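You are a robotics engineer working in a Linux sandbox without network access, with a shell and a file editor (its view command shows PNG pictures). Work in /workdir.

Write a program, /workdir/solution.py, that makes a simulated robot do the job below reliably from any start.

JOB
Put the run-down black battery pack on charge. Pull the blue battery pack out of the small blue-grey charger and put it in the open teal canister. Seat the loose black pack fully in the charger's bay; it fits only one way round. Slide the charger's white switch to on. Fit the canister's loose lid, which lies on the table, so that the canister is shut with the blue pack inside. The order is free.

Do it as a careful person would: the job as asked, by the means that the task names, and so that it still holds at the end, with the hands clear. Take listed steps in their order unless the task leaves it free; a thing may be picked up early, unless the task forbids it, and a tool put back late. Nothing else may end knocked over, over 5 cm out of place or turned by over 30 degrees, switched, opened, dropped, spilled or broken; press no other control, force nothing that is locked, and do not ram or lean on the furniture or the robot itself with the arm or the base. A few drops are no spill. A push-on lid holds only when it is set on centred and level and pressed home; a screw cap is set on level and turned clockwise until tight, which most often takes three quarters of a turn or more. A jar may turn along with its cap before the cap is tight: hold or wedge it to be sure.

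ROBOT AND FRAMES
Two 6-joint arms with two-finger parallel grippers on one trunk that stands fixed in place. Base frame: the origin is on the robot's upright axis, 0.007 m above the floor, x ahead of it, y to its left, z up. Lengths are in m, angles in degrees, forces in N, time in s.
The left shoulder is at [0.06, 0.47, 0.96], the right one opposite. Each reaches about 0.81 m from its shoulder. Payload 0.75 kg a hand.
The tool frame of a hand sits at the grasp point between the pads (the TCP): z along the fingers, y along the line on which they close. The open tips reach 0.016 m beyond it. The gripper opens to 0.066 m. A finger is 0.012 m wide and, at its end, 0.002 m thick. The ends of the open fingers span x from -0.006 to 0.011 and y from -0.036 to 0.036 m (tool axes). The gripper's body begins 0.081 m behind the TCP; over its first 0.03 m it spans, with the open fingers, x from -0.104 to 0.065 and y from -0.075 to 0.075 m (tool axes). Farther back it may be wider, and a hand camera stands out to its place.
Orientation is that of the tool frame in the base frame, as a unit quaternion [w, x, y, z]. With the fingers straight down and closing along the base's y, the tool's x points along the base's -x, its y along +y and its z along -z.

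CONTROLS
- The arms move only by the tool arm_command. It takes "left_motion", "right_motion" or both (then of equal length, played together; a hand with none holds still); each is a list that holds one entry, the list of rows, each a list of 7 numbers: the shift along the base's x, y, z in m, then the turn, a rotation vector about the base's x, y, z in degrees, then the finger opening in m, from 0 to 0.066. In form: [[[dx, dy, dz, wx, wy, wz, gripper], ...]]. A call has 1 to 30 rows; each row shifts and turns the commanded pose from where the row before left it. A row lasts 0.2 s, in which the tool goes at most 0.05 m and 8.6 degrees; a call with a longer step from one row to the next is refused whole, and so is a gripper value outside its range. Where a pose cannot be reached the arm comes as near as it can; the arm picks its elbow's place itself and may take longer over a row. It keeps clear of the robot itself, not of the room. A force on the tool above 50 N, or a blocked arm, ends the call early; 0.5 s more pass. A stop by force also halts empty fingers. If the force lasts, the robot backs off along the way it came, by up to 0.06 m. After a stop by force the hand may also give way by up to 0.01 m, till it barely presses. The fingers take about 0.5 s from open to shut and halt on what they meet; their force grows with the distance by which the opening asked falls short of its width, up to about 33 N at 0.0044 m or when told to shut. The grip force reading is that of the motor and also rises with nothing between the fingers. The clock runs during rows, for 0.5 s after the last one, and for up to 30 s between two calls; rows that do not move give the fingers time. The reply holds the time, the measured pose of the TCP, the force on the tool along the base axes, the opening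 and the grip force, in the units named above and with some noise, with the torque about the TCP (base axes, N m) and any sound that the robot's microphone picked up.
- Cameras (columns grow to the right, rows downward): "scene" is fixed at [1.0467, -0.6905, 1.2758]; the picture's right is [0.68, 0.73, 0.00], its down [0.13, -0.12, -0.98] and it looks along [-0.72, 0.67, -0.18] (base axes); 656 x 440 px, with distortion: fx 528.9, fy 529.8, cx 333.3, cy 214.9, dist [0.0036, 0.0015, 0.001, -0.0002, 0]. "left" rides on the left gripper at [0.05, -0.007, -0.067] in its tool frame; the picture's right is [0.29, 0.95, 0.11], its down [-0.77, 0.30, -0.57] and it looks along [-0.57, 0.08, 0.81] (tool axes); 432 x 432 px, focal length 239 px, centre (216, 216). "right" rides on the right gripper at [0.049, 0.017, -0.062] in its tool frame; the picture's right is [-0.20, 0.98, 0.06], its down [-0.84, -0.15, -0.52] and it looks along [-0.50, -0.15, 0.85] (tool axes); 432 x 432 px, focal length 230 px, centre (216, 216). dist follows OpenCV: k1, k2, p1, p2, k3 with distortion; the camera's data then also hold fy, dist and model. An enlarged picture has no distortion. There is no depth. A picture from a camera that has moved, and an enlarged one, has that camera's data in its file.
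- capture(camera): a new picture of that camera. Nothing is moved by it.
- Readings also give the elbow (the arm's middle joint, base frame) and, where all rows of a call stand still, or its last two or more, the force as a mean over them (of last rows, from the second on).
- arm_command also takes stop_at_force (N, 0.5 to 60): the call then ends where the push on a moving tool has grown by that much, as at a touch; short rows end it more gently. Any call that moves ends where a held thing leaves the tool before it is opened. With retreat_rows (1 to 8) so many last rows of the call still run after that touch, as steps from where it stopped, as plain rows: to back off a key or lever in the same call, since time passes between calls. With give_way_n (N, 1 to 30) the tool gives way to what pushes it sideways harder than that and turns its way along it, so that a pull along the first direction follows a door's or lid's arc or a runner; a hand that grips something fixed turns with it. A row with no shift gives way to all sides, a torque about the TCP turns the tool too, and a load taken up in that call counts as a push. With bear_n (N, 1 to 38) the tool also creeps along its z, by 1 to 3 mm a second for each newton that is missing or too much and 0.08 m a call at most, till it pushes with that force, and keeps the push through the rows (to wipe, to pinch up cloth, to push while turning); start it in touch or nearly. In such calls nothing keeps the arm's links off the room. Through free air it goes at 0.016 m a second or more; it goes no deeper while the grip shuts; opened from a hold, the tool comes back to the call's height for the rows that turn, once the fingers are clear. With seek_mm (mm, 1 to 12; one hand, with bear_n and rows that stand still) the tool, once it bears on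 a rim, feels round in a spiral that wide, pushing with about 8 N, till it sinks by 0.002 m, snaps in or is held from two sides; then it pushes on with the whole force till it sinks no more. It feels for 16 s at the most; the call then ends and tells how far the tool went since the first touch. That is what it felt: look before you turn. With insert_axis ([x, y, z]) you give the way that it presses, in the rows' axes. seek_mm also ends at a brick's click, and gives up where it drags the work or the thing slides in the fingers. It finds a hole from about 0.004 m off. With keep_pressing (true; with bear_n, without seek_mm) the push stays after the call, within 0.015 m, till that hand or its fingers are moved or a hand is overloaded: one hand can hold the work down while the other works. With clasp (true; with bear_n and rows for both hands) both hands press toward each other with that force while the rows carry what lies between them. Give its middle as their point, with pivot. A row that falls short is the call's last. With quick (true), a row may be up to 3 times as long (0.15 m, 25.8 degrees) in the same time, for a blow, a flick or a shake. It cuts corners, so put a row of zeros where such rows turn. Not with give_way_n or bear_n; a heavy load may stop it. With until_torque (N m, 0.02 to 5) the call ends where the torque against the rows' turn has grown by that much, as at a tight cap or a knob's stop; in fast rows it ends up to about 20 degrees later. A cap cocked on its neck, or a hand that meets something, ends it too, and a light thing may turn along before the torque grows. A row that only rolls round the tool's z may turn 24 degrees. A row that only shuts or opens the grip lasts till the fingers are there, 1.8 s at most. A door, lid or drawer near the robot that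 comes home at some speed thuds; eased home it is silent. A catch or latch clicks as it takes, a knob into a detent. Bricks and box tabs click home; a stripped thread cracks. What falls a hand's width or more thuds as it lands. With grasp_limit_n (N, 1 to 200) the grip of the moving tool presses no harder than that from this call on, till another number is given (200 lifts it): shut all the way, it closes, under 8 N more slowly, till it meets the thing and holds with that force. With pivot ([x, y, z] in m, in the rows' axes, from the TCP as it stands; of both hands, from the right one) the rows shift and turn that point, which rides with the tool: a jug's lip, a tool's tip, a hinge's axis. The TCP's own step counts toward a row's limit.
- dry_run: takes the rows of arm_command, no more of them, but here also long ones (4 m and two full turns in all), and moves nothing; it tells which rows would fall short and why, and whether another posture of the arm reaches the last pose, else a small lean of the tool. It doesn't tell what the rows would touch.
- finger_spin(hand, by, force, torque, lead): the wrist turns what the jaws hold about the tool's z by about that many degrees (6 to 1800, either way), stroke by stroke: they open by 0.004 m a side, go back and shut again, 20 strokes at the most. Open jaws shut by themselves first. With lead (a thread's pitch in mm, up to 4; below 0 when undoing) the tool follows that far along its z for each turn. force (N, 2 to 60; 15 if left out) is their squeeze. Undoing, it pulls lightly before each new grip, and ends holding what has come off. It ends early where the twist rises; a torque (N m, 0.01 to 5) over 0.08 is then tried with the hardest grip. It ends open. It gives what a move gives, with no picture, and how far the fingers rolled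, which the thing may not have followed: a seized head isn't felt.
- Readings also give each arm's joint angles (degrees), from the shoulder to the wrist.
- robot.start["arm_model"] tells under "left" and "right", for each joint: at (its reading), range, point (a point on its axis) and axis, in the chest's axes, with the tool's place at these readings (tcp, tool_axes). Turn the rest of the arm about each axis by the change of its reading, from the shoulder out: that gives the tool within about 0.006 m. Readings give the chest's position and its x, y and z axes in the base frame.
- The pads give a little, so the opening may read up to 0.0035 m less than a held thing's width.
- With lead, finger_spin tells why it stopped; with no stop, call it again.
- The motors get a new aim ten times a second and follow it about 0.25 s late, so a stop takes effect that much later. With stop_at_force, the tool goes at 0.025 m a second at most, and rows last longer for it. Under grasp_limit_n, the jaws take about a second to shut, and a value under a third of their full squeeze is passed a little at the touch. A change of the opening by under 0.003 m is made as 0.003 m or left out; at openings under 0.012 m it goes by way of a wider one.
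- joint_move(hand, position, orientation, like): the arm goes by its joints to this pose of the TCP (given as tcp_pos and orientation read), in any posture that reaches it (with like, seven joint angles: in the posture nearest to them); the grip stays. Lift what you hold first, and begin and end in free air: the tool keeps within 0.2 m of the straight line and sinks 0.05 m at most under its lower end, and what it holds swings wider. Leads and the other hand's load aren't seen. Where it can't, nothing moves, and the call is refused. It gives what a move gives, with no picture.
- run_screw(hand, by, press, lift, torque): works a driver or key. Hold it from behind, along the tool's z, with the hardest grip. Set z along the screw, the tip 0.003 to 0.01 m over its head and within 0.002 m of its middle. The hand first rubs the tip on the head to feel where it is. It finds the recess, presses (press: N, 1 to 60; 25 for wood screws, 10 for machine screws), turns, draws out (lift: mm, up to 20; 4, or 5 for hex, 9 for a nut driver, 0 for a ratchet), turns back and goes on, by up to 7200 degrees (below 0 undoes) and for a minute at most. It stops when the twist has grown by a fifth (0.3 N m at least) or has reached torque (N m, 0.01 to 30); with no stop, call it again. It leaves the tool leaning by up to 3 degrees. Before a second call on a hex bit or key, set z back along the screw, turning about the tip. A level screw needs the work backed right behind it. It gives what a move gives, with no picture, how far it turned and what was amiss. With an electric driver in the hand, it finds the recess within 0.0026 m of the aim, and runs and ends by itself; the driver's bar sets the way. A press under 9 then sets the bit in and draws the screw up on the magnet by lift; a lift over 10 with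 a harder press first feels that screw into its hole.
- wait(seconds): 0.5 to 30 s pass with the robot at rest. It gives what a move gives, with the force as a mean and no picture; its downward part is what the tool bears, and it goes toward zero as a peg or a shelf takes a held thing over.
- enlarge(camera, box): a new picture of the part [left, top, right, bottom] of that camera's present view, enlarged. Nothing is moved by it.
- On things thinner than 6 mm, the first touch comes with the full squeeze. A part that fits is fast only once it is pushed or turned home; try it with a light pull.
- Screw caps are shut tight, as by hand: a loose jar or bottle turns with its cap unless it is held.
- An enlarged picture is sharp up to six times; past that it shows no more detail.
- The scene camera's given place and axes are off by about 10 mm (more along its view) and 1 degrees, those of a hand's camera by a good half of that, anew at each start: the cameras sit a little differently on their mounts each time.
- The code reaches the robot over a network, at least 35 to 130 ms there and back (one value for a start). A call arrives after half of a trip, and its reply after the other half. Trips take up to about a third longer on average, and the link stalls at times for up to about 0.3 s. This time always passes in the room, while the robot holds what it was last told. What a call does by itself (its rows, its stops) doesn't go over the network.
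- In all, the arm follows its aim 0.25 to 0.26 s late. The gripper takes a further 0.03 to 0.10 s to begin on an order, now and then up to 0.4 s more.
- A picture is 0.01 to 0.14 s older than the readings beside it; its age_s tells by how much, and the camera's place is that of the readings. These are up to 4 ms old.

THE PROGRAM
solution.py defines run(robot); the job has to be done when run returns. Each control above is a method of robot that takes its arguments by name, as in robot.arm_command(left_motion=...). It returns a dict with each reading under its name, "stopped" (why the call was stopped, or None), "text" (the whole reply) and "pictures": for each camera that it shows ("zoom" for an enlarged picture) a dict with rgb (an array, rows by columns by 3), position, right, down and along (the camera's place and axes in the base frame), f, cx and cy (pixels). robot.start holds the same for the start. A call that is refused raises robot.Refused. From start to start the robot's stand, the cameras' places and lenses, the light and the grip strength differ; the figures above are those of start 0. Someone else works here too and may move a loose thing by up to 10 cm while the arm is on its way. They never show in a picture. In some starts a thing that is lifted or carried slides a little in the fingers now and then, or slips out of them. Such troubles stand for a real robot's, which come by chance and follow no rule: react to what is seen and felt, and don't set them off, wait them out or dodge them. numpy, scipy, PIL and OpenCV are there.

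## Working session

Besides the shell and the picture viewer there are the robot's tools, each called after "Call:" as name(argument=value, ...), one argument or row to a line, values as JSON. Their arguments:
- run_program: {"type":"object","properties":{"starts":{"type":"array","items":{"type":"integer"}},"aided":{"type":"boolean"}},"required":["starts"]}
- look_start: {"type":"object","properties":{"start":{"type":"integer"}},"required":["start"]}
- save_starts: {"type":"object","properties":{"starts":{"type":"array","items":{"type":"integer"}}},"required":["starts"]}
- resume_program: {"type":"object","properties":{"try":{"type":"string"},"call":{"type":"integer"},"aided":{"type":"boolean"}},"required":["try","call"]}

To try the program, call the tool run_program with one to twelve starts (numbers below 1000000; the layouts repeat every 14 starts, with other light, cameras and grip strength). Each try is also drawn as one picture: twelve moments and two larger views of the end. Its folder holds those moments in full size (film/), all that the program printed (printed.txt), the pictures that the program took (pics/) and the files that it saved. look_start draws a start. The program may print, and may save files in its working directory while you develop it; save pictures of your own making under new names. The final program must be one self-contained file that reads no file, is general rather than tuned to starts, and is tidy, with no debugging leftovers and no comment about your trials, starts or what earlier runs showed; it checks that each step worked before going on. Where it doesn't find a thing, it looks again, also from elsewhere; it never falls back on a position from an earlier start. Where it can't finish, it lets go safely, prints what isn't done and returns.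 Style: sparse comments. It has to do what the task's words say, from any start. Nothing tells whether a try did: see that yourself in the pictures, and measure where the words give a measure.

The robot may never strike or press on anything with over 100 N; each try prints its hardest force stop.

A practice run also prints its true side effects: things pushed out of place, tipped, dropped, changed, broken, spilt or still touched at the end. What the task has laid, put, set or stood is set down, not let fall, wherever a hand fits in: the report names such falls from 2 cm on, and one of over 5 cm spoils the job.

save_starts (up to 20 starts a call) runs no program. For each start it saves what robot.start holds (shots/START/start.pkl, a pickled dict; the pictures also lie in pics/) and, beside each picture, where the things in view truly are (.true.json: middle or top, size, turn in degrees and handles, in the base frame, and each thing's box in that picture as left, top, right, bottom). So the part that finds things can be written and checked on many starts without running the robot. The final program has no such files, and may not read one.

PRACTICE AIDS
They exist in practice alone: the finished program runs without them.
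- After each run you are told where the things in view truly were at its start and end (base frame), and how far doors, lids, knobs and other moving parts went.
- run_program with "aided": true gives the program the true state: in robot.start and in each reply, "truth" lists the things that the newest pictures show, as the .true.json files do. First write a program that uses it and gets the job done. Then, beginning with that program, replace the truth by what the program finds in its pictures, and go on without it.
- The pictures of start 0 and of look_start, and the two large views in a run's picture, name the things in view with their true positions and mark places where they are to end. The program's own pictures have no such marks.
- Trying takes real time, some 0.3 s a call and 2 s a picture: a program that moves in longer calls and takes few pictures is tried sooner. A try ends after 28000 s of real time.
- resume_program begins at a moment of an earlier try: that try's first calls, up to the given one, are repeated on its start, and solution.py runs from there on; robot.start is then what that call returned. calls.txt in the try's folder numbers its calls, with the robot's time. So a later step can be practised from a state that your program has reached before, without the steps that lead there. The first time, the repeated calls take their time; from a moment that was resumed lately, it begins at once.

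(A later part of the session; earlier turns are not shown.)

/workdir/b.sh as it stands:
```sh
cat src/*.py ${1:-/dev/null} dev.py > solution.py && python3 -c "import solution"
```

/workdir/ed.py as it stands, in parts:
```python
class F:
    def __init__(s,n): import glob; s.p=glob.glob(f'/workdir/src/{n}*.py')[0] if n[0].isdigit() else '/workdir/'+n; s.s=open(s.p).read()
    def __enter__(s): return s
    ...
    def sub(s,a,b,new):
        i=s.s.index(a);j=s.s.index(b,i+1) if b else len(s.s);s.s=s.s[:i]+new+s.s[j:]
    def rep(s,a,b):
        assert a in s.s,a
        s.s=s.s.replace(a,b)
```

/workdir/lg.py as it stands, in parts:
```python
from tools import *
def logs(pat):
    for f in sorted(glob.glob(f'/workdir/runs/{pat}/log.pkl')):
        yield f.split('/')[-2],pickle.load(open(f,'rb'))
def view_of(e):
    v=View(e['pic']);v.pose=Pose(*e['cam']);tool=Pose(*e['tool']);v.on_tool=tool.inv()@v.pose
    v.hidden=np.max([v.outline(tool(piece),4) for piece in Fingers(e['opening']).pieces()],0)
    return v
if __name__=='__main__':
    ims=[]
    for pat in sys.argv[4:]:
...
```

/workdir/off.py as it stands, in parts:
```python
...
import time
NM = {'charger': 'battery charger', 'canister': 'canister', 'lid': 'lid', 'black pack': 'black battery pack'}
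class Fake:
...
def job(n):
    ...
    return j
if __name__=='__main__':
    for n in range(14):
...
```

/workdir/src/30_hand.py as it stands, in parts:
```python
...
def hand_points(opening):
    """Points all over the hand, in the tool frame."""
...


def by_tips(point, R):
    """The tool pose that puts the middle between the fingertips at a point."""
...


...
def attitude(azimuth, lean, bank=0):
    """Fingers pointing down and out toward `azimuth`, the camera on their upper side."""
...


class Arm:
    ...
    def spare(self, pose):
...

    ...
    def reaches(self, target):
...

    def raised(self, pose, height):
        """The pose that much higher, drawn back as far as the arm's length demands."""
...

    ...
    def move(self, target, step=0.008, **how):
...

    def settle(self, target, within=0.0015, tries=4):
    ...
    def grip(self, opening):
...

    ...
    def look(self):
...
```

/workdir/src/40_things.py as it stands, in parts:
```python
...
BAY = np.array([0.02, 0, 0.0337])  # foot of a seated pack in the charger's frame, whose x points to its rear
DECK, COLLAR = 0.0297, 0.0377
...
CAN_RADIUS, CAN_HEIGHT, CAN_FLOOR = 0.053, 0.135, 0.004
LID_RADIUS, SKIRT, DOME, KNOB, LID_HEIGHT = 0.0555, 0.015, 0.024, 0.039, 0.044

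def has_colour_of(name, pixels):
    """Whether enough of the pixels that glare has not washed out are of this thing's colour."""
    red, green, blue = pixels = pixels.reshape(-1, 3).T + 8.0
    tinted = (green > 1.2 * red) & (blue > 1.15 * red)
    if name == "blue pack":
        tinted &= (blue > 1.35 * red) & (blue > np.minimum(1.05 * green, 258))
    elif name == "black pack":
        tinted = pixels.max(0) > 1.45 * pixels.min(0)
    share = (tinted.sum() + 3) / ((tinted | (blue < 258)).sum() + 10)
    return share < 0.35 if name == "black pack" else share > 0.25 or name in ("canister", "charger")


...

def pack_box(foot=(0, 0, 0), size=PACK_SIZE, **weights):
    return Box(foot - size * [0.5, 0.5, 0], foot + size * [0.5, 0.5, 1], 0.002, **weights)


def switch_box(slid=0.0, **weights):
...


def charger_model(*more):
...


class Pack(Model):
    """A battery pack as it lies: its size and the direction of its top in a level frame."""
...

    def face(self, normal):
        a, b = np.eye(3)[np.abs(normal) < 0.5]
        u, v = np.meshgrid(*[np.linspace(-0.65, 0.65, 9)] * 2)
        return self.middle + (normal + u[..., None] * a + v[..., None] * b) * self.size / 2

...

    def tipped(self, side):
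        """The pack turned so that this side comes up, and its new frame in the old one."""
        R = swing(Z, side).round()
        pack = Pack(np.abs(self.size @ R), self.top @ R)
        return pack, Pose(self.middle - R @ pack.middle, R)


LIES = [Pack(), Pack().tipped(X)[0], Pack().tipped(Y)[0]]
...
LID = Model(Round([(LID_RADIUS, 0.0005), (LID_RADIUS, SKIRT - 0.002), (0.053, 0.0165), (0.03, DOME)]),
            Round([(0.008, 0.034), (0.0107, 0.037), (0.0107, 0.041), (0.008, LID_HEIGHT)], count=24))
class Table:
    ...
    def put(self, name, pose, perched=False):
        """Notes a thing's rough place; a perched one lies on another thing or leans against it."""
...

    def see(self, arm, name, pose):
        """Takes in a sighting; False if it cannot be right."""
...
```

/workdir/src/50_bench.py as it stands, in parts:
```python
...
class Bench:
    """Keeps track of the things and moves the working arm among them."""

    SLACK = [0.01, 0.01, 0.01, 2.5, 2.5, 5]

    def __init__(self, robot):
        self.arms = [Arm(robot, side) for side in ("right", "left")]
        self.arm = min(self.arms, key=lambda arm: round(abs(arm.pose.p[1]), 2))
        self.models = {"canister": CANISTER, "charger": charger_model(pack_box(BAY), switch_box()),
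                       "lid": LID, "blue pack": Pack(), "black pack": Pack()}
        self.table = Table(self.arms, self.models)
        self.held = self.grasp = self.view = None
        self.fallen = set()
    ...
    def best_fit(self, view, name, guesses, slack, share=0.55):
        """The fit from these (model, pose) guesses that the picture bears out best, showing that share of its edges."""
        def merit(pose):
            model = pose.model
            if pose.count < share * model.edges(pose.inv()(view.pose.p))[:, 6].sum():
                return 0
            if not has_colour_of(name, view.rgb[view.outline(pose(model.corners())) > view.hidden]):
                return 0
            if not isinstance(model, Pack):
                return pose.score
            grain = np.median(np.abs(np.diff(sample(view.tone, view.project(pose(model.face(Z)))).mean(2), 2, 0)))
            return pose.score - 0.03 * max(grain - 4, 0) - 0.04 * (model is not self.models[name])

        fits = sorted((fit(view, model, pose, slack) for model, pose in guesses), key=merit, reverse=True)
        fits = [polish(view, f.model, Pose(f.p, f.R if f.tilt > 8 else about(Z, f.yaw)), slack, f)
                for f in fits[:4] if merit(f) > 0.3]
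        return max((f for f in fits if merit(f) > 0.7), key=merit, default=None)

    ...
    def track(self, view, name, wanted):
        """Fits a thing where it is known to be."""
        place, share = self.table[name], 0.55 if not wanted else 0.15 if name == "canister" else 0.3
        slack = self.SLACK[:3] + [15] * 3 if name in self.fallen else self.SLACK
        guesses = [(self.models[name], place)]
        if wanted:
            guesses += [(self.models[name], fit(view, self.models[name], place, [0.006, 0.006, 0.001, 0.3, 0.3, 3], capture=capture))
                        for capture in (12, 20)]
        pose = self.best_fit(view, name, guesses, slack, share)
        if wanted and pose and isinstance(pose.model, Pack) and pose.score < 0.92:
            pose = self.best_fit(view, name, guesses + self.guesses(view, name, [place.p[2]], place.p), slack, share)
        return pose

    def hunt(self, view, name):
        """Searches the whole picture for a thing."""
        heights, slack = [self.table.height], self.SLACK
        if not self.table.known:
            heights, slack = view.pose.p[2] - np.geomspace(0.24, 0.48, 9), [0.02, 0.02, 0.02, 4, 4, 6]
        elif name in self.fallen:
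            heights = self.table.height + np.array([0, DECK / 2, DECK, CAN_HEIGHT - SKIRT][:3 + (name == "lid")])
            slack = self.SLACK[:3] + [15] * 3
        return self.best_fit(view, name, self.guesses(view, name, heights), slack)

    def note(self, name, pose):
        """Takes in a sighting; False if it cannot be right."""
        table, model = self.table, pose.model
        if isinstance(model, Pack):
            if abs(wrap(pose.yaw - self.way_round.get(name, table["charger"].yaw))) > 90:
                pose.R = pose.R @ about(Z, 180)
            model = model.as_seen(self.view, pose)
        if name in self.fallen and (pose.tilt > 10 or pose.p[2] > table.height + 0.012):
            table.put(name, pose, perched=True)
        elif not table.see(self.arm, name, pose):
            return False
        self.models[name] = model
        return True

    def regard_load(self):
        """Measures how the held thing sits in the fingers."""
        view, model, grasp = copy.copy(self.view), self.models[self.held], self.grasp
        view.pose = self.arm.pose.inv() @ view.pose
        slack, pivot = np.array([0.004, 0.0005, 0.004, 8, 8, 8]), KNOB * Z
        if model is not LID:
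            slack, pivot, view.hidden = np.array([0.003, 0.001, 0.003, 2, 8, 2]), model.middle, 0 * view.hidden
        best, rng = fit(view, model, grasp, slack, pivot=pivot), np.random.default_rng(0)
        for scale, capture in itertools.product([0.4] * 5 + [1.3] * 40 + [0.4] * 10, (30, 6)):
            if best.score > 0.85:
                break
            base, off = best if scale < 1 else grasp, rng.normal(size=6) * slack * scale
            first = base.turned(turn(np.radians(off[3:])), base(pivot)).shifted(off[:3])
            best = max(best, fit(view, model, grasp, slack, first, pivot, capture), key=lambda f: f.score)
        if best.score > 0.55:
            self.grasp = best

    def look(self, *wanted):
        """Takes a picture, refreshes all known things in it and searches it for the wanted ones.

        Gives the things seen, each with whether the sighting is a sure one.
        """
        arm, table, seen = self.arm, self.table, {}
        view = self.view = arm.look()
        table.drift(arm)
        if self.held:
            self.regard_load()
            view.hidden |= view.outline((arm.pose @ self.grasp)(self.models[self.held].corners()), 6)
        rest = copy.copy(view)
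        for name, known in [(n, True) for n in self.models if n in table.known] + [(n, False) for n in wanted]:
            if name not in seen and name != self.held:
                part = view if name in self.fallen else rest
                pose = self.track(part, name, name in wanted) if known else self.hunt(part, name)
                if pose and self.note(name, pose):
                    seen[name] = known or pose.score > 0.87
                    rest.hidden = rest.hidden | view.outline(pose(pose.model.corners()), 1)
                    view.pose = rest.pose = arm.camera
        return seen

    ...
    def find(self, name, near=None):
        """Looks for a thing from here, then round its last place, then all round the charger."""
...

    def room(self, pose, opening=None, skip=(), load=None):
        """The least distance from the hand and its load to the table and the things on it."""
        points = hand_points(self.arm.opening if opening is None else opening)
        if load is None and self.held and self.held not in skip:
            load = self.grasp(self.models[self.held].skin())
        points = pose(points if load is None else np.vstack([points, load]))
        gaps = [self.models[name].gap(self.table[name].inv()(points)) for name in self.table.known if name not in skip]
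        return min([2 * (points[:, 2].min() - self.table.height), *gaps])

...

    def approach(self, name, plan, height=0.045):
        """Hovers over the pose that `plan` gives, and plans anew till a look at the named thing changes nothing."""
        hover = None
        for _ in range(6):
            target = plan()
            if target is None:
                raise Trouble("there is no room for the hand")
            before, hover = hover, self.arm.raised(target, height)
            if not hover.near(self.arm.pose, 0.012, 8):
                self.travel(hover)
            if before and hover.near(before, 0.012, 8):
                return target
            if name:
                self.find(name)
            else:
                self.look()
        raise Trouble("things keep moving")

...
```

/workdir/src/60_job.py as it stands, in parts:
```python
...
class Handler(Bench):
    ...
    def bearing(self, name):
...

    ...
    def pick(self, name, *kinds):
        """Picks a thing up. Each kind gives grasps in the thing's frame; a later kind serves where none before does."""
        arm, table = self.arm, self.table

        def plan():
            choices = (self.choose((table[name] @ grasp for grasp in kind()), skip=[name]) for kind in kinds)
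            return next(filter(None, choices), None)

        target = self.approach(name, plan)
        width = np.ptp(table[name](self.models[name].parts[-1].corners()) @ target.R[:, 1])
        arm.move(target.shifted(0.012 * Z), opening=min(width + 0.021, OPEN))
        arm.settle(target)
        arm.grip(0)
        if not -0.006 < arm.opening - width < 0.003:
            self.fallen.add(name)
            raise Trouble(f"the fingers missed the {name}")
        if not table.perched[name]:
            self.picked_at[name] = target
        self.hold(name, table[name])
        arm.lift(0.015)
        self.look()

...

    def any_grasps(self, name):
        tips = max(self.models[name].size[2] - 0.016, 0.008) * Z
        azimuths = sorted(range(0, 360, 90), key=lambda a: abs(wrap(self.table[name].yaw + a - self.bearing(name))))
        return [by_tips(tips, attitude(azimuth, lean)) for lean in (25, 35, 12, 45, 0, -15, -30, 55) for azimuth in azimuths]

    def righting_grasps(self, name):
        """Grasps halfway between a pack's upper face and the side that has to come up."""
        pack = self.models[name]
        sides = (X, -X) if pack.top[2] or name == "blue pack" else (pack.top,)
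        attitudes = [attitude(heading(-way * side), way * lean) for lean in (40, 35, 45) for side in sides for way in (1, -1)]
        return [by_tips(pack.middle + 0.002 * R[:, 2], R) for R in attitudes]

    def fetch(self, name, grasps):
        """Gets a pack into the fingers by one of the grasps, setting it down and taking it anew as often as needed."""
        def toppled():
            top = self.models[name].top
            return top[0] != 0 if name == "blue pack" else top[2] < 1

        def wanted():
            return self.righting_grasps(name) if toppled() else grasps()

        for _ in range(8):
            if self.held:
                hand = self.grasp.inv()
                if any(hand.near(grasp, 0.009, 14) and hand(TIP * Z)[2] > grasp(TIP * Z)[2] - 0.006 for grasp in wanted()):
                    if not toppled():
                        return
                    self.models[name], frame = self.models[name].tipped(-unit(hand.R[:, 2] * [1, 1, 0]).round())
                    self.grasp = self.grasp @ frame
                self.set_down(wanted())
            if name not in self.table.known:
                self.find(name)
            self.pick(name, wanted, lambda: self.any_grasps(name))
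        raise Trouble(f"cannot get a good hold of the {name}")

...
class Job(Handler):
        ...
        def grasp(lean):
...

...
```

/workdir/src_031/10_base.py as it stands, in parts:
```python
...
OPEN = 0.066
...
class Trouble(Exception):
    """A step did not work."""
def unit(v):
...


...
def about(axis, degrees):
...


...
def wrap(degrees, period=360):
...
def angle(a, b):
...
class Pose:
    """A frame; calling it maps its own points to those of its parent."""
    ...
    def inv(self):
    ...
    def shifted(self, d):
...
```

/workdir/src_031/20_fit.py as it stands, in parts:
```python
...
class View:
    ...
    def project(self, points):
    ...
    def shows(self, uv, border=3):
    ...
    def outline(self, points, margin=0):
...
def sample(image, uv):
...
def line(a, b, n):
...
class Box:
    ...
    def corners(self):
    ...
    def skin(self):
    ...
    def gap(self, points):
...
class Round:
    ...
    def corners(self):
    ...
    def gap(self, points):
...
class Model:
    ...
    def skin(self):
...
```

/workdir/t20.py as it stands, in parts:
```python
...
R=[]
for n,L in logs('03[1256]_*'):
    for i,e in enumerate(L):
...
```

```bash
cd /workdir && cp -r src src_036 && cat ed.py && cat > /tmp/e1.py <<'EOF'
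import sys; sys.path.insert(0,'/workdir')
from ed import F
with F('40') as f:
    f.sub('def has_colour_of', 'def pack_box', '''def tint(name, view, points):
    """The share of a region that has this thing's colour (any colour, for the black pack), leaving out glare."""
    red, green, blue = pixels = view.rgb[view.outline(points) > view.hidden].T + 8.0
    tinted = (green > 1.2 * red) & (blue > 1.15 * red)
    if name == "blue pack":
        tinted &= (blue > 1.35 * red) & (blue > np.minimum(1.05 * green, 258))
    elif name == "black pack":
        tinted = pixels.max(0) > 1.45 * pixels.min(0)
    return (tinted.sum() + 3) / ((tinted | (blue < 258)).sum() + 10)


def has_colour_of(name, view, pose):
    share = tint(name, view, pose(pose.model.corners()))
    if name == "lid":
        return share > 0.55 and tint(name, view, pose(LID.parts[1].corners())) < 0.9
    return {"black pack": share < 0.35, "blue pack": share > 0.25}.get(name, True)


''')
    f.sub('    def face(self, normal):', '    def tipped(self, side):', '''    def face(self, normal, extent=0.7, count=25):
        a, b = np.eye(3)[np.abs(normal) < 0.5]
        u, v = np.meshgrid(*[np.linspace(-extent, extent, count)] * 2)
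        return self.middle + (normal + u[..., None] * a + v[..., None] * b) * self.size / 2

    def marks(self, view, pose, normal):
        """What a face bears, or None where the picture does not tell."""
        uv = view.project(pose(self.face(normal)))
        if unit(pose.inv()(view.pose.p) - self.middle) @ normal < 0.35 or not view.shows(uv).all():
            return None
        tone = sample(view.tone, uv)
        gold, grey = tone[..., 0] - tone[..., 2], tone.mean(2)
        if np.mean(gold > max(np.median(gold), 0) + 20) > 0.04:
            return "contacts"
        if np.median(grey) > 305:
            return None
        return "label" if np.abs(grey - cv2.GaussianBlur(grey, (0, 0), 3)).mean() > 2.8 else "nothing"

    def misfit(self, view, pose):
        """How much the look of the upper face speaks against this pack lying here."""
        margins = sample(view.tone, view.project(pose(self.face(Z, 0.78, 10)[:, ::9]))).mean(2)
        wrong = ("nothing", "contacts") if self.top[0] else ("label",)
        return 0.03 * max(np.median(np.abs(np.diff(margins, 2, 0))) - 5, 0) + 0.15 * (self.marks(view, pose, Z) in wrong)

    def as_seen(self, view, pose):
        """The same pack with its top where the picture says: opposite the contacts, or by the label's bolder line."""
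        for normal in (self.top, -self.top):
            marks = self.marks(view, pose, normal)
            if marks in ("nothing", "contacts"):
                return Pack(self.size, normal if marks == "nothing" else -normal)
        if self.top[0] and self.marks(view, pose, Z) == "label":
            grey = sample(view.tone, view.project(pose(self.face(Z)))).mean(2)
            ink = np.maximum(grey - cv2.erode(grey, np.ones((9, 9))) - 6, 0.01)
            bolder = np.average(self.face(Z)[..., 0], weights=ink)
            if abs(bolder) > 0.001:
                return Pack(self.size, np.sign(bolder) * X)
        return self

''')
with F('50') as f:
    f.sub('            if not has_colour_of(name, view.rgb', '        fits = sorted(', '''            if not has_colour_of(name, view, pose):
                return 0
            if isinstance(model, Pack):
                return pose.score - model.misfit(view, pose) - 0.04 * (model is not self.models[name])
            return pose.score

''')
    f.sub('    def hunt(self, view, name):', '    def regard_load', '''    def hunt(self, view, name):
        """Searches the whole picture for a thing that stands on the table."""
        heights, slack = [self.table.height], self.SLACK
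        if not self.table.known:
            heights, slack = view.pose.p[2] - np.geomspace(0.24, 0.48, 9), [0.02, 0.02, 0.02, 4, 4, 6]
        return self.best_fit(view, name, self.guesses(view, name, heights), slack)

    def hunt_fallen(self, view, name):
        """Searches the whole picture for a thing that may lie on or against another, but not for the bay's outline."""
        heights = self.table.height + np.array([0, DECK / 2, COLLAR, CAN_HEIGHT - SKIRT][:3 + (name == "lid")])
        bay, eye = self.table["charger"]([BAY[0], 0, COLLAR]), view.pose.p

        def clear_of_bay(model, pose):
            return model is LID or angle(pose(2 * model.middle) - eye, bay - eye) * np.linalg.norm(bay - eye) > 0.25

        guesses = [guess for guess in self.guesses(view, name, heights) if clear_of_bay(*guess)]
        pose = self.best_fit(view, name, guesses, self.LOOSE)
        return pose if pose and clear_of_bay(pose.model, pose) else None

    def rested(self, name, pose):
        """A pack's pose slid along the line of sight, which a picture leaves vague, to where it has support."""
        model = pose.model
        points, ray = pose(model.skin() * [0.6, 0.6, 1]), unit(pose(model.middle) - self.view.pose.p) * 0.002
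        way = 1 if self.gap(points, [name]) > 0 else -1
        steps = next((n for n in range(30) if way * self.gap(points + way * n * ray, [name]) <= 0), 0)
        return pose.shifted(way * steps * ray)

    def note(self, name, pose):
        """Takes in a sighting; False if it cannot be right."""
        table, model, rest = self.table, pose.model, pose
        if isinstance(model, Pack):
            if abs(wrap(pose.yaw - self.way_round.get(name, table["charger"].yaw))) > 90:
                pose.R = pose.R @ about(Z, 180)
            model, rest = model.as_seen(self.view, pose), self.rested(name, pose)
        if name in self.fallen and (pose.tilt > 10 or rest.p[2] > table.height + 0.012):
            table.put(name, rest, perched=True)
        elif not table.see(self.arm, name, pose):
            return False
        self.models[name] = model
        return True

''')
    f.rep('''                part = view if name in self.fallen else rest
                pose = self.track(part, name, name in wanted) if known else self.hunt(part, name)
                if pose and self.note(name, pose):
                    seen[name] = known or pose.score > 0.87
''','''                fallen = name in self.fallen
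                pose = self.track(view if fallen else rest, name, name in wanted) if known else self.hunt(rest, name)
                if fallen and not known and not (pose and pose.score > 0.85):
                    pose = self.hunt_fallen(view, name) or pose
                if pose and self.note(name, pose):
                    seen[name] = known or (pose.score > 0.87 and not fallen)
''')
    f.rep("    SLACK = [0.01, 0.01, 0.01, 2.5, 2.5, 5]\n", "    SLACK, LOOSE = [0.01, 0.01, 0.01, 2.5, 2.5, 5], [0.01, 0.01, 0.01, 15, 15, 15]\n")
    f.rep("slack = self.SLACK[:3] + [15] * 3 if name in self.fallen else self.SLACK", "slack = self.LOOSE if name in self.fallen else self.SLACK")
    f.sub('    def room(self, pose', '    def approach(', '''    def gap(self, points, skip=()):
        """The least distance from the points to the table and the things on it."""
        gaps = [self.models[name].gap(self.table[name].inv()(points)) for name in self.table.known if name not in skip]
        return min([2 * (points[:, 2].min() - self.table.height), *gaps])

    def room(self, pose, opening=None, skip=()):
        """The gap round the hand and its load."""
        points = hand_points(self.arm.opening if opening is None else opening)
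        if self.held and self.held not in skip:
            points = np.vstack([points, self.grasp(self.models[self.held].skin())])
        return self.gap(pose(points), skip)

    def choose(self, options, skip=(), opening=lambda pose: OPEN):
        """Of poses listed best first, the first with ample room and reach, or else the one with most; None if none."""
        most, choice = 0.0, None
        for pose in options:
            room = min(self.room(pose, opening(pose), skip), 0.003 + self.arm.spare(pose.shifted(0.012 * Z)))
            if room > most + 0.002 and self.arm.reaches(pose) and self.arm.reaches(self.arm.raised(pose, 0.05)):
                most, choice = room, pose
                choice.room = room
                if room > 0.014:
                    break
        return choice

''')
with F('60') as f:
    f.sub('''        def plan():
            choices = (self.choose''', '''        if not table.perched[name]:''', '''        def width(hand):
            return np.ptp(table[name](self.models[name].parts[-1].corners()) @ hand.R[:, 1])

        def opening(hand):
            return min(width(hand) + 0.021, OPEN)

        def plan():
            for kind in kinds:
                if choice := self.choose((table[name] @ grasp for grasp in kind()), [name], opening):
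                    return choice
            table.known.discard(name)
            raise Trouble(f"cannot get at the {name}")

        if name not in table.known:
            self.find(name)
        target = self.approach(name, plan)
        arm.move(target.shifted(0.016 * Z), opening=opening(target))
        arm.settle(target)
        arm.grip(0)
        if not -0.006 < arm.opening - width(target) < 0.003:
            self.fallen.add(name)
            raise Trouble(f"the fingers missed the {name}")
''')
    f.rep('''            if name not in self.table.known:
                self.find(name)
            self.pick(name, wanted''', '''            self.pick(name, wanted''')
    f.sub('    def any_grasps(self, name):', '    def righting_grasps', '''    def any_grasps(self, name):
        size = self.models[name].size
        azimuths = sorted(range(0, 360, 90), key=lambda a: abs(wrap(self.table[name].yaw + a - self.bearing(name))))
        for off, lean, azimuth in itertools.product((0, -1, 1), (25, 35, 12, 45, 0, -15, -30, 55), azimuths):
            aside = about(Z, azimuth) @ X * off * (size / 2 - 0.008)
            yield by_tips(aside + (size[2] - (0.011 if off else 0.016)) * Z, attitude(azimuth, lean))

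''')
EOF
python3 /tmp/e1.py && grep -n "load=\|gold_share" src/*.py; ./b.sh && cat > t21.py <<'EOF'
from lg import *
import collections
R=[];M=collections.Counter();G=[]
for n,L in logs('03[1256]_*'):
    for i,e in enumerate(L):
        for f in e['fits']:
            if e['opening']<0.06: continue
            v=view_of(e);pose=v.pose@Pose(f[1],f[2])
            if f[0]=='lid':
                t=[t for t in e['truth'] if t['name']=='lid']
                ok=np.linalg.norm(pose.p+0.022*Z-t[0]['centre'])<0.035
                x=tint('lid',v,pose(LID.parts[1].corners()))
                if ok: R.append(x)
                elif i<33: print(n,i,round(x,2))
            if 'pack' in f[0]:
                t=[t for t in e['truth'] if t['name']==f[0].replace(' ',' battery ')]
                pk=[l for l in LIES if abs(l.size[2]-f[4][2])<1e-4][0]
                if not t: continue
                if t[0]['tilt']<10: M[f[0],pk.marks(v,pose,Z)]+=1;G.append(pk.misfit(v,pose))
                else: print(n,i,t[0]['tilt'],f[4][2],pk.marks(v,pose,Z),round(pk.misfit(v,pose),2),pk.as_seen(v,pose).top)
print(np.percentile(R,[0,50,90,99,100]).round(2),M,np.percentile(G,[50,90,95,99,100]).round(2))
EOF
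python3 t21.py
```

```text
class F:
    def __init__(s,n): import glob; s.p=glob.glob(f'/workdir/src/{n}*.py')[0] if n[0].isdigit() else '/workdir/'+n; s.s=open(s.p).read()
    def __enter__(s): return s
    def __exit__(s,t,*a):
        if t is None: open(s.p,'w').write(s.s)
    def sub(s,a,b,new):
        i=s.s.index(a);j=s.s.index(b,i+1) if b else len(s.s);s.s=s.s[:i]+new+s.s[j:]
    def rep(s,a,b):
        assert a in s.s,a
        s.s=s.s.replace(a,b)
031_start23 8 90 0.024 label 0.0 [1. 0. 0.]
031_start23 9 90 0.024 label 0.0 [1. 0. 0.]
032_start25 26 81 0.024 None 0.0 [-1.  0.  0.]
032_start25 27 81 0.024 None 0.0 [-1.  0.  0.]
036_start30 16 180 0.03 None 0.0 [0. 0. 1.]
036_start30 17 180 0.03 None 0.04 [0. 0. 1.]
036_start32 20 90 0.024 None 0.0 [-1.  0.  0.]
036_start33 26 0.3
036_start33 28 0.83
036_start33 30 0.74
036_start33 32 0.81
036_start34 22 90 0.024 None 0.0 [-1.  0.  0.]
036_start34 23 90 0.024 label 0.31 [-1. -0. -0.]
036_start34 24 90 0.024 None 0.0 [-1.  0.  0.]
036_start34 25 90 0.03 label 0.63 [0. 0. 1.]
036_start34 26 90 0.03 label 0.18 [0. 0. 1.]
036_start34 32 90 0.03 label 0.87 [0. 0. 1.]
036_start34 38 113 0.03 label 0.15 [0. 0. 1.]
036_start34 46 99 0.03 label 0.16 [0. 0. 1.]
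036_start34 47 99 0.03 label 0.26 [0. 0. 1.]
[0.   0.07 0.67 0.98 0.98] Counter({('black pack', 'nothing'): 84, ('blue pack', 'nothing'): 25, ('black pack', None): 15, ('blue pack', None): 6, ('black pack', 'label'): 1}) [0.   0.   0.   0.11 0.22]
```

```bash
cd /workdir && cat > /tmp/e2.py <<'EOF'
import sys; sys.path.insert(0,'/workdir')
from ed import F
with F('40') as f:
    f.sub('def tint(', 'def pack_box', '''def has_colour_of(name, view, pose):
    """Whether enough of the pixels that glare has not washed out are of this thing's colour."""
    def within(shape):
        return view.outline(pose(shape.corners())) > view.hidden

    region = within(pose.model)
    red, green, blue = pixels = view.rgb[region].T + 8.0
    tinted = (green > 1.2 * red) & (blue > 1.15 * red)
    if name == "blue pack":
        tinted &= (blue > 1.35 * red) & (blue > np.minimum(1.05 * green, 258))
    elif name == "black pack":
        tinted = pixels.max(0) > 1.45 * pixels.min(0)
    share = (tinted.sum() + 3) / ((tinted | (blue < 258)).sum() + 10)
    if name == "lid":
        knob = tinted[within(LID.parts[1])[region]]
        return share > 0.55 and knob.sum() < 0.85 * len(knob) + 5
    return {"black pack": share < 0.35, "blue pack": share > 0.25}.get(name, True)


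''')
    f.rep('''        wrong = ("nothing", "contacts") if self.top[0] else ("label",)
        return 0.03 * max(np.median(np.abs(np.diff(margins, 2, 0))) - 5, 0) + 0.15''','''        grain = np.median(np.abs(np.diff(margins, 2, 0)), 0).min()
        wrong = ("nothing", "contacts") if self.top[0] else ("label",)
        return 0.03 * max(grain - 4, 0) + 0.15''')
EOF
python3 /tmp/e2.py && ./b.sh && cat > t22.py <<'EOF'
# replay look() offline on logged pictures after a drop: t22.py run name idx,idx
from off import *
from lg import logs, view_of
def replay(pat,name,idx,fresh=True):
    for n,L in logs(pat):
        j=job(int(n.split('start')[1])%14);j.fallen.add(name)
        if name!='lid': j.models['charger']=charger_model(switch_box())
        j.table.known.discard(name)
        for i in idx:
            e=L[i];v=view_of(e)
            for k in ('lid','canister','charger'):
                if k==name: continue
                for e2 in L[:i+1]:
                    for f in e2['fits']:
                        if f[0]==k and (e2['opening']>0.03 or k!='lid'):
                            p=view_of(e2).pose@Pose(f[1],f[2]);j.table.put(k,p)
                            if k=='charger': j.table.state[0]=p.p[2]
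            if fresh: j.table.known.discard(name)
            j.arm.look=lambda:v
            type(j.arm).camera=property(lambda s:Pose(*e['cam']))
            def see(arm,k,p):
                if abs(p.p[2]-j.table.height)>0.015: return False
                j.table.put(k,p);return True
            j.table.see=see
            t0=time.time();s=j.look(name);t=[t for t in e['truth'] if t['name']==name.replace(' ',' battery ')][0]
            m=j.models[name]
            print(n,i,s.get(name),'%.1fs'%(time.time()-t0),'true tilt',t['tilt'],*([((j.table[name](m.corners().mean(0))-t['centre'])*1e3).round(),'perched' if j.table.perched[name] else '',getattr(m,'top','')] if name in s else []))
if __name__=='__main__':
    replay('036_start30','black pack',[16,17]);replay('036_start31','black pack',[17]);replay('036_start32','black pack',[20])
    replay('036_start34','black pack',[22,23,24,25,26,32,38,46]);replay('036_start34','black pack',[22,23,24,25,26],False)
    replay('036_start33','lid',[26,28]);replay('036_start35','lid',[31,32]);replay('031_start23','blue pack',[8,9]);replay('032_start25','black pack',[26,27])
EOF
python3 t22.py
```

```text
036_start30 16 False 1.3s true tilt 180 [-13.   7.  -5.]  [0. 0. 1.]
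036_start30 17 False 4.7s true tilt 180 [-20.  10.   2.]  [ 0. -1.  0.]
036_start31 17 False 5.0s true tilt 0 [ 8.  1. -6.] perched [0. 0. 1.]
036_start32 20 False 1.4s true tilt 90 [11. -4. -2.]  [-1.  0.  0.]
036_start34 22 False 4.7s true tilt 90 [-1. -6. -5.] perched [-1.  0.  0.]
036_start34 23 False 5.3s true tilt 90 [ 0. -6. -9.] perched [-1. -0. -0.]
036_start34 24 False 4.5s true tilt 90 [ 4. -4. -6.] perched [-1. -0. -0.]
036_start34 25 False 4.1s true tilt 90 [  21. -234.  -47.]  [-1. -0. -0.]
036_start34 26 False 4.9s true tilt 90 [  3.  -1. -10.] perched [-1. -0. -0.]
036_start34 32 False 5.0s true tilt 90 [-1. -5. -6.] perched [-1. -0. -0.]
036_start34 38 False 4.9s true tilt 113 [ -6.  -7. -16.] perched [-1. -0. -0.]
036_start34 46 False 5.0s true tilt 99 [ 0. -0. -3.] perched [-1. -0. -0.]
036_start34 22 False 4.7s true tilt 90 [-1. -6. -5.] perched [-1.  0.  0.]
036_start34 23 True 1.6s true tilt 90 [ 0. -6. -9.] perched [-1. -0. -0.]
036_start34 24 True 0.8s true tilt 90 [-0. -5. -8.] perched [-1. -0. -0.]
036_start34 25 True 0.1s true tilt 90 [ -0.  -6. -10.] perched [-1. -0. -0.]
036_start34 26 True 0.4s true tilt 90 [ -2.  -4. -10.] perched [-1. -0. -0.]
036_start33 26 None 0.8s true tilt 144
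036_start33 28 None 0.4s true tilt 144
036_start35 31 None 0.3s true tilt 149
036_start35 32 None 0.3s true tilt 149
031_start23 8 False 1.5s true tilt 90 [ 8. -0. -1.]  [1. 0. 0.]
031_start23 9 False 1.4s true tilt 90 [14. 13.  0.]  [1. 0. 0.]
032_start25 26 False 5.4s true tilt 81 [ -1. -17.  15.] perched [ 0. -1.  0.]
032_start25 27 False 5.7s true tilt 81 [ 0. -6.  2.] perched [-1.  0.  0.]
```

```bash
cd /workdir && cat > /tmp/d.py <<'EOF'
import sys; sys.path.insert(0,'/workdir')
from t22 import *
m0=Pack.as_seen
def m(s,view,pose):
    uv=view.project(pose(s.face(Z)));tone=sample(view.tone,uv);g=tone[...,0]-tone[...,2]
    print('   shows',view.shows(uv).mean().round(2),'gold',np.percentile(g,[50,90,96,99]).round(),'grey',np.median(tone).round(),'score',round(pose.score,2),s.size,round(s.misfit(view,pose),2));return m0(s,view,pose)
Pack.as_seen=m
replay('036_start30','black pack',[16,17]);replay('036_start30','black pack',[16,17],False)
EOF
python3 /tmp/d.py
```

```text
   shows 0.94 gold [-3. 46. 62. 74.] grey 268.0 score 0.92 [0.024 0.046 0.03 ] 0.0
036_start30 16 False 1.4s true tilt 180 [-13.   7.  -5.]  [0. 0. 1.]
   shows 1.0 gold [2. 4. 4. 5.] grey 303.0 score 0.84 [0.024 0.03  0.046] 0.0
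036_start30 17 False 4.9s true tilt 180 [-20.  10.   2.]  [ 0. -1.  0.]
   shows 0.94 gold [-3. 46. 62. 74.] grey 268.0 score 0.92 [0.024 0.046 0.03 ] 0.0
036_start30 16 False 1.3s true tilt 180 [-13.   7.  -5.]  [0. 0. 1.]
   shows 1.0 gold [1. 3. 4. 6.] grey 297.0 score 0.94 [0.03  0.046 0.024] 0.0
036_start30 17 True 1.4s true tilt 180 [-12.   5.  -5.] perched [-1. -0. -0.]
```

```bash
cd /workdir && cat > /tmp/e3.py <<'EOF'
import sys; sys.path.insert(0,'/workdir')
from ed import F
with F('40') as f:
    f.rep("        a, b = np.eye(3)[np.abs(normal) < 0.5]\n", "        a, b = sorted(np.eye(3)[np.abs(normal) < 0.5], key=self.size.dot)\n")
    f.sub("        if unit(pose.inv()(view.pose.p) - self.middle) @ normal < 0.35", "    def misfit", '''        if unit(pose.inv()(view.pose.p) - self.middle) @ normal < 0.35 or view.shows(uv).mean() < 0.9:
            return None
        tone = sample(view.tone, uv)
        gold, grey = tone[..., 0] - tone[..., 2], tone.mean(2)
        middle, ends = grey[8:17], min(grey[:5, 9:16].mean(), grey[-5:, 9:16].mean())
        if np.abs(middle - cv2.GaussianBlur(middle, (0, 0), 3)).mean() > 2.8:
            return "label"
        if np.mean(gold > max(np.median(gold), 0) + 20) > 0.04 or ends > middle.mean() + 12:
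            return "contacts"
        return "nothing" if middle.mean() < 300 else None

''')
with F('50') as f:
    f.rep('''        if best.score > 0.55:
            self.grasp = best
''','''        if best.score > 0.55:
            self.grasp = best
        if best.score > 0.75 and model is not LID:
            self.models[self.held] = model.as_seen(view, best)
''')
EOF
python3 /tmp/e3.py && ./b.sh && python3 /tmp/d.py && cat > t21.py <<'EOF'
from lg import *
import collections
M=collections.Counter();G=[];K=collections.Counter()
for n,L in logs('0[23][12569]_*'):
    if n<'029': continue
    for i,e in enumerate(L):
        for k,f in enumerate(e['fits']):
            held=e['opening']<0.06 and k==0
            v=view_of(e);pose=v.pose@Pose(f[1],f[2])
            if f[0]=='lid' and not held:
                t=[t for t in e['truth'] if t['name']=='lid'];pose.model=LID
                K[np.linalg.norm(pose.p+0.022*Z-t[0]['centre'])<0.035,has_colour_of('lid',v,pose)]+=1
            if 'pack' in f[0] and len(f)>4:
                t=[t for t in e['truth'] if t['name']==f[0].replace(' ',' battery ')]
                pk=[l for l in LIES if abs(l.size[2]-f[4][2])<1e-4][0]
                if not t: continue
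                if held: v.hidden*=0
                m=pk.marks(v,pose,Z)
                if t[0]['tilt']<20:
                    M[f[0][:5],held,m]+=1
                    if not held: G.append(pk.misfit(v,pose))
                    if m in('label','contacts'): print('  wrong',n,i,m,held,round(f[3],2))
                elif not held: print(n[4:],i,t[0]['tilt'],f[4][2],m,round(pk.misfit(v,pose),2),end=' | ')
print(K,M,np.percentile(G,[50,90,95,99,100]).round(2))
EOF
python3 t21.py
```

```text
   shows 0.94 gold [-3. 46. 62. 74.] grey 268.0 score 0.92 [0.024 0.046 0.03 ] 0.0
036_start30 16 False 1.4s true tilt 180 [-13.   7.  -5.]  [-0. -0. -1.]
   shows 1.0 gold [2. 4. 5. 6.] grey 302.0 score 0.85 [0.024 0.046 0.03 ] 0.0
036_start30 17 False 4.8s true tilt 180 [-11.   2.  -6.]  [-0. -0. -1.]
   shows 0.94 gold [-3. 46. 62. 74.] grey 268.0 score 0.92 [0.024 0.046 0.03 ] 0.0
036_start30 16 False 1.3s true tilt 180 [-13.   7.  -5.]  [-0. -0. -1.]
   shows 1.0 gold [1. 3. 4. 6.] grey 297.0 score 0.94 [0.03  0.046 0.024] 0.0
036_start30 17 True 1.5s true tilt 180 [-12.   5.  -5.] perched [-1. -0. -0.]
  wrong 029_start3 8 label True 0.91
  wrong 029_start3 9 label True 0.83
  wrong 029_start4 8 label True 0.91
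  wrong 029_start5 7 label True 0.88
  wrong 029_start5 8 label True 0.9
  wrong 029_start7 5 label True 0.86
  wrong 031_start20 8 label True 0.94
  wrong 031_start23 7 label True 0.83
start23 8 90 0.024 label 0.0 | start23 9 90 0.024 label 0.0 |   wrong 031_start24 10 label True 0.93
  wrong 031_start25 1 label False 0.78
  wrong 031_start26 9 label True 0.9
  wrong 031_start26 13 label True 0
  wrong 031_start26 17 label True 0.67
  wrong 031_start26 18 label True 0.63
  wrong 031_start27 8 label True 0.96
  wrong 031_start28 8 label True 0.98
  wrong 032_start20 10 label True 0.95
  wrong 032_start24 12 label True 0.93
  wrong 032_start25 10 label True 0.97
  wrong 032_start25 21 label True 0.92
  wrong 032_start25 22 label True 0.94
start25 26 81 0.024 None 0.0 | start25 27 81 0.024 label 0.0 |   wrong 032_start28 9 label True 0.85
  wrong 032_start28 12 label True 0.95
  wrong 035_start15 8 label True 0.95
  wrong 035_start20 8 label True 0.86
  wrong 035_start20 10 label True 0.94
  wrong 035_start23 9 label True 0.85
  wrong 035_start24 12 label True 0.94
  wrong 035_start25 10 label True 0.95
  wrong 036_start30 8 label True 0.89
  wrong 036_start30 11 label True 0.88
  wrong 036_start30 12 label True 0.91
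start30 16 180 0.03 None 0.0 | start30 17 180 0.03 label 0.18 |   wrong 036_start31 12 label True 0.94
  wrong 036_start31 13 label True 0.88
  wrong 036_start32 10 label True 0.95
  wrong 036_start32 15 label True 0.95
  wrong 036_start32 16 label True 0.97
start32 20 90 0.024 None 0.0 |   wrong 036_start33 8 label True 0.73
  wrong 036_start34 9 label True 0.89
start34 22 90 0.024 None 0.0 | start34 23 90 0.024 label 0.0 | start34 24 90 0.024 None 0.0 | start34 25 90 0.03 label 0.15 | start34 26 90 0.03 label 0.15 | start34 32 90 0.03 label 0.59 | start34 38 113 0.03 label 0.15 | start34 46 99 0.03 label 0.15 | start34 47 99 0.03 label 0.15 | Counter({(np.True_, np.True_): 158, (np.False_, np.False_): 12, (np.True_, np.False_): 2}) Counter({('black', True, 'nothing'): 150, ('black', False, 'nothing'): 100, ('blue ', True, 'nothing'): 75, ('blue ', True, 'label'): 33, ('blue ', False, 'nothing'): 27, ('black', False, None): 20, ('black', True, None): 10, ('blue ', False, None): 8, ('black', True, 'label'): 5, ('blue ', True, None): 2, ('black', False, 'label'): 1}) [0.   0.   0.   0.07 0.19]
```

```bash
cd /workdir && cat > /tmp/e4.py <<'EOF'
import sys; sys.path.insert(0,'/workdir')
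from ed import F
with F('50') as f:
    f.rep("model.as_seen(view, best)","model.as_seen(self.view, self.arm.pose @ best)")
    f.rep("                return pose.score - model.misfit(view, pose) - 0.04 * (model is not self.models[name])\n",
"""                unlikely = 0.04 * (model is not self.models[name]) + np.interp(pose.tilt, (6, 12), (0, 0.08))
                return pose.score - model.misfit(view, pose) - unlikely
""")
EOF
python3 /tmp/e4.py && ./b.sh && python3 t22.py | cut -c1-90
```

```text
036_start30 16 False 1.4s true tilt 180 [-13.   7.  -5.]  [-0. -0. -1.]
036_start30 17 False 4.8s true tilt 180 [-11.   2.  -6.]  [-0. -0. -1.]
036_start31 17 False 5.1s true tilt 0 [ 8.  1. -6.] perched [0. 0. 1.]
036_start32 20 False 1.4s true tilt 90 [11. -4. -2.]  [-1.  0.  0.]
036_start34 22 False 4.7s true tilt 90 [-1. -6. -5.] perched [-1.  0.  0.]
036_start34 23 False 5.5s true tilt 90 [ 0. -6. -9.] perched [-1. -0. -0.]
036_start34 24 False 4.8s true tilt 90 [ 0. -4. -9.] perched [-1. -0. -0.]
036_start34 25 False 4.2s true tilt 90 [  21. -234.  -47.]  [-1. -0. -0.]
036_start34 26 False 4.9s true tilt 90 [  3.  -1. -10.] perched [-1. -0. -0.]
036_start34 32 False 5.1s true tilt 90 [-1. -5. -6.] perched [-1. -0. -0.]
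036_start34 38 False 5.1s true tilt 113 [ -6.  -7. -16.] perched [-1. -0. -0.]
036_start34 46 False 5.1s true tilt 99 [ 0. -0. -3.] perched [-1. -0. -0.]
036_start34 22 False 5.0s true tilt 90 [-1. -6. -5.] perched [-1.  0.  0.]
036_start34 23 True 1.7s true tilt 90 [ 0. -6. -9.] perched [-1. -0. -0.]
036_start34 24 True 0.8s true tilt 90 [-0. -5. -8.] perched [-1. -0. -0.]
036_start34 25 True 0.2s true tilt 90 [ -0.  -6. -10.] perched [-1. -0. -0.]
036_start34 26 True 0.4s true tilt 90 [ -2.  -4. -10.] perched [-1. -0. -0.]
036_start33 26 None 0.8s true tilt 144
036_start33 28 None 0.4s true tilt 144
036_start35 31 None 0.3s true tilt 149
036_start35 32 None 0.3s true tilt 149
031_start23 8 False 1.5s true tilt 90 [ 8. -0. -1.]  [1. 0. 0.]
031_start23 9 False 1.4s true tilt 90 [14. 13.  0.]  [1. 0. 0.]
032_start25 26 False 5.3s true tilt 81 [1. 2. 4.] perched [0. 0. 1.]
032_start25 27 False 5.4s true tilt 81 [ 0. -6.  2.] perched [1. 0. 0.]
```

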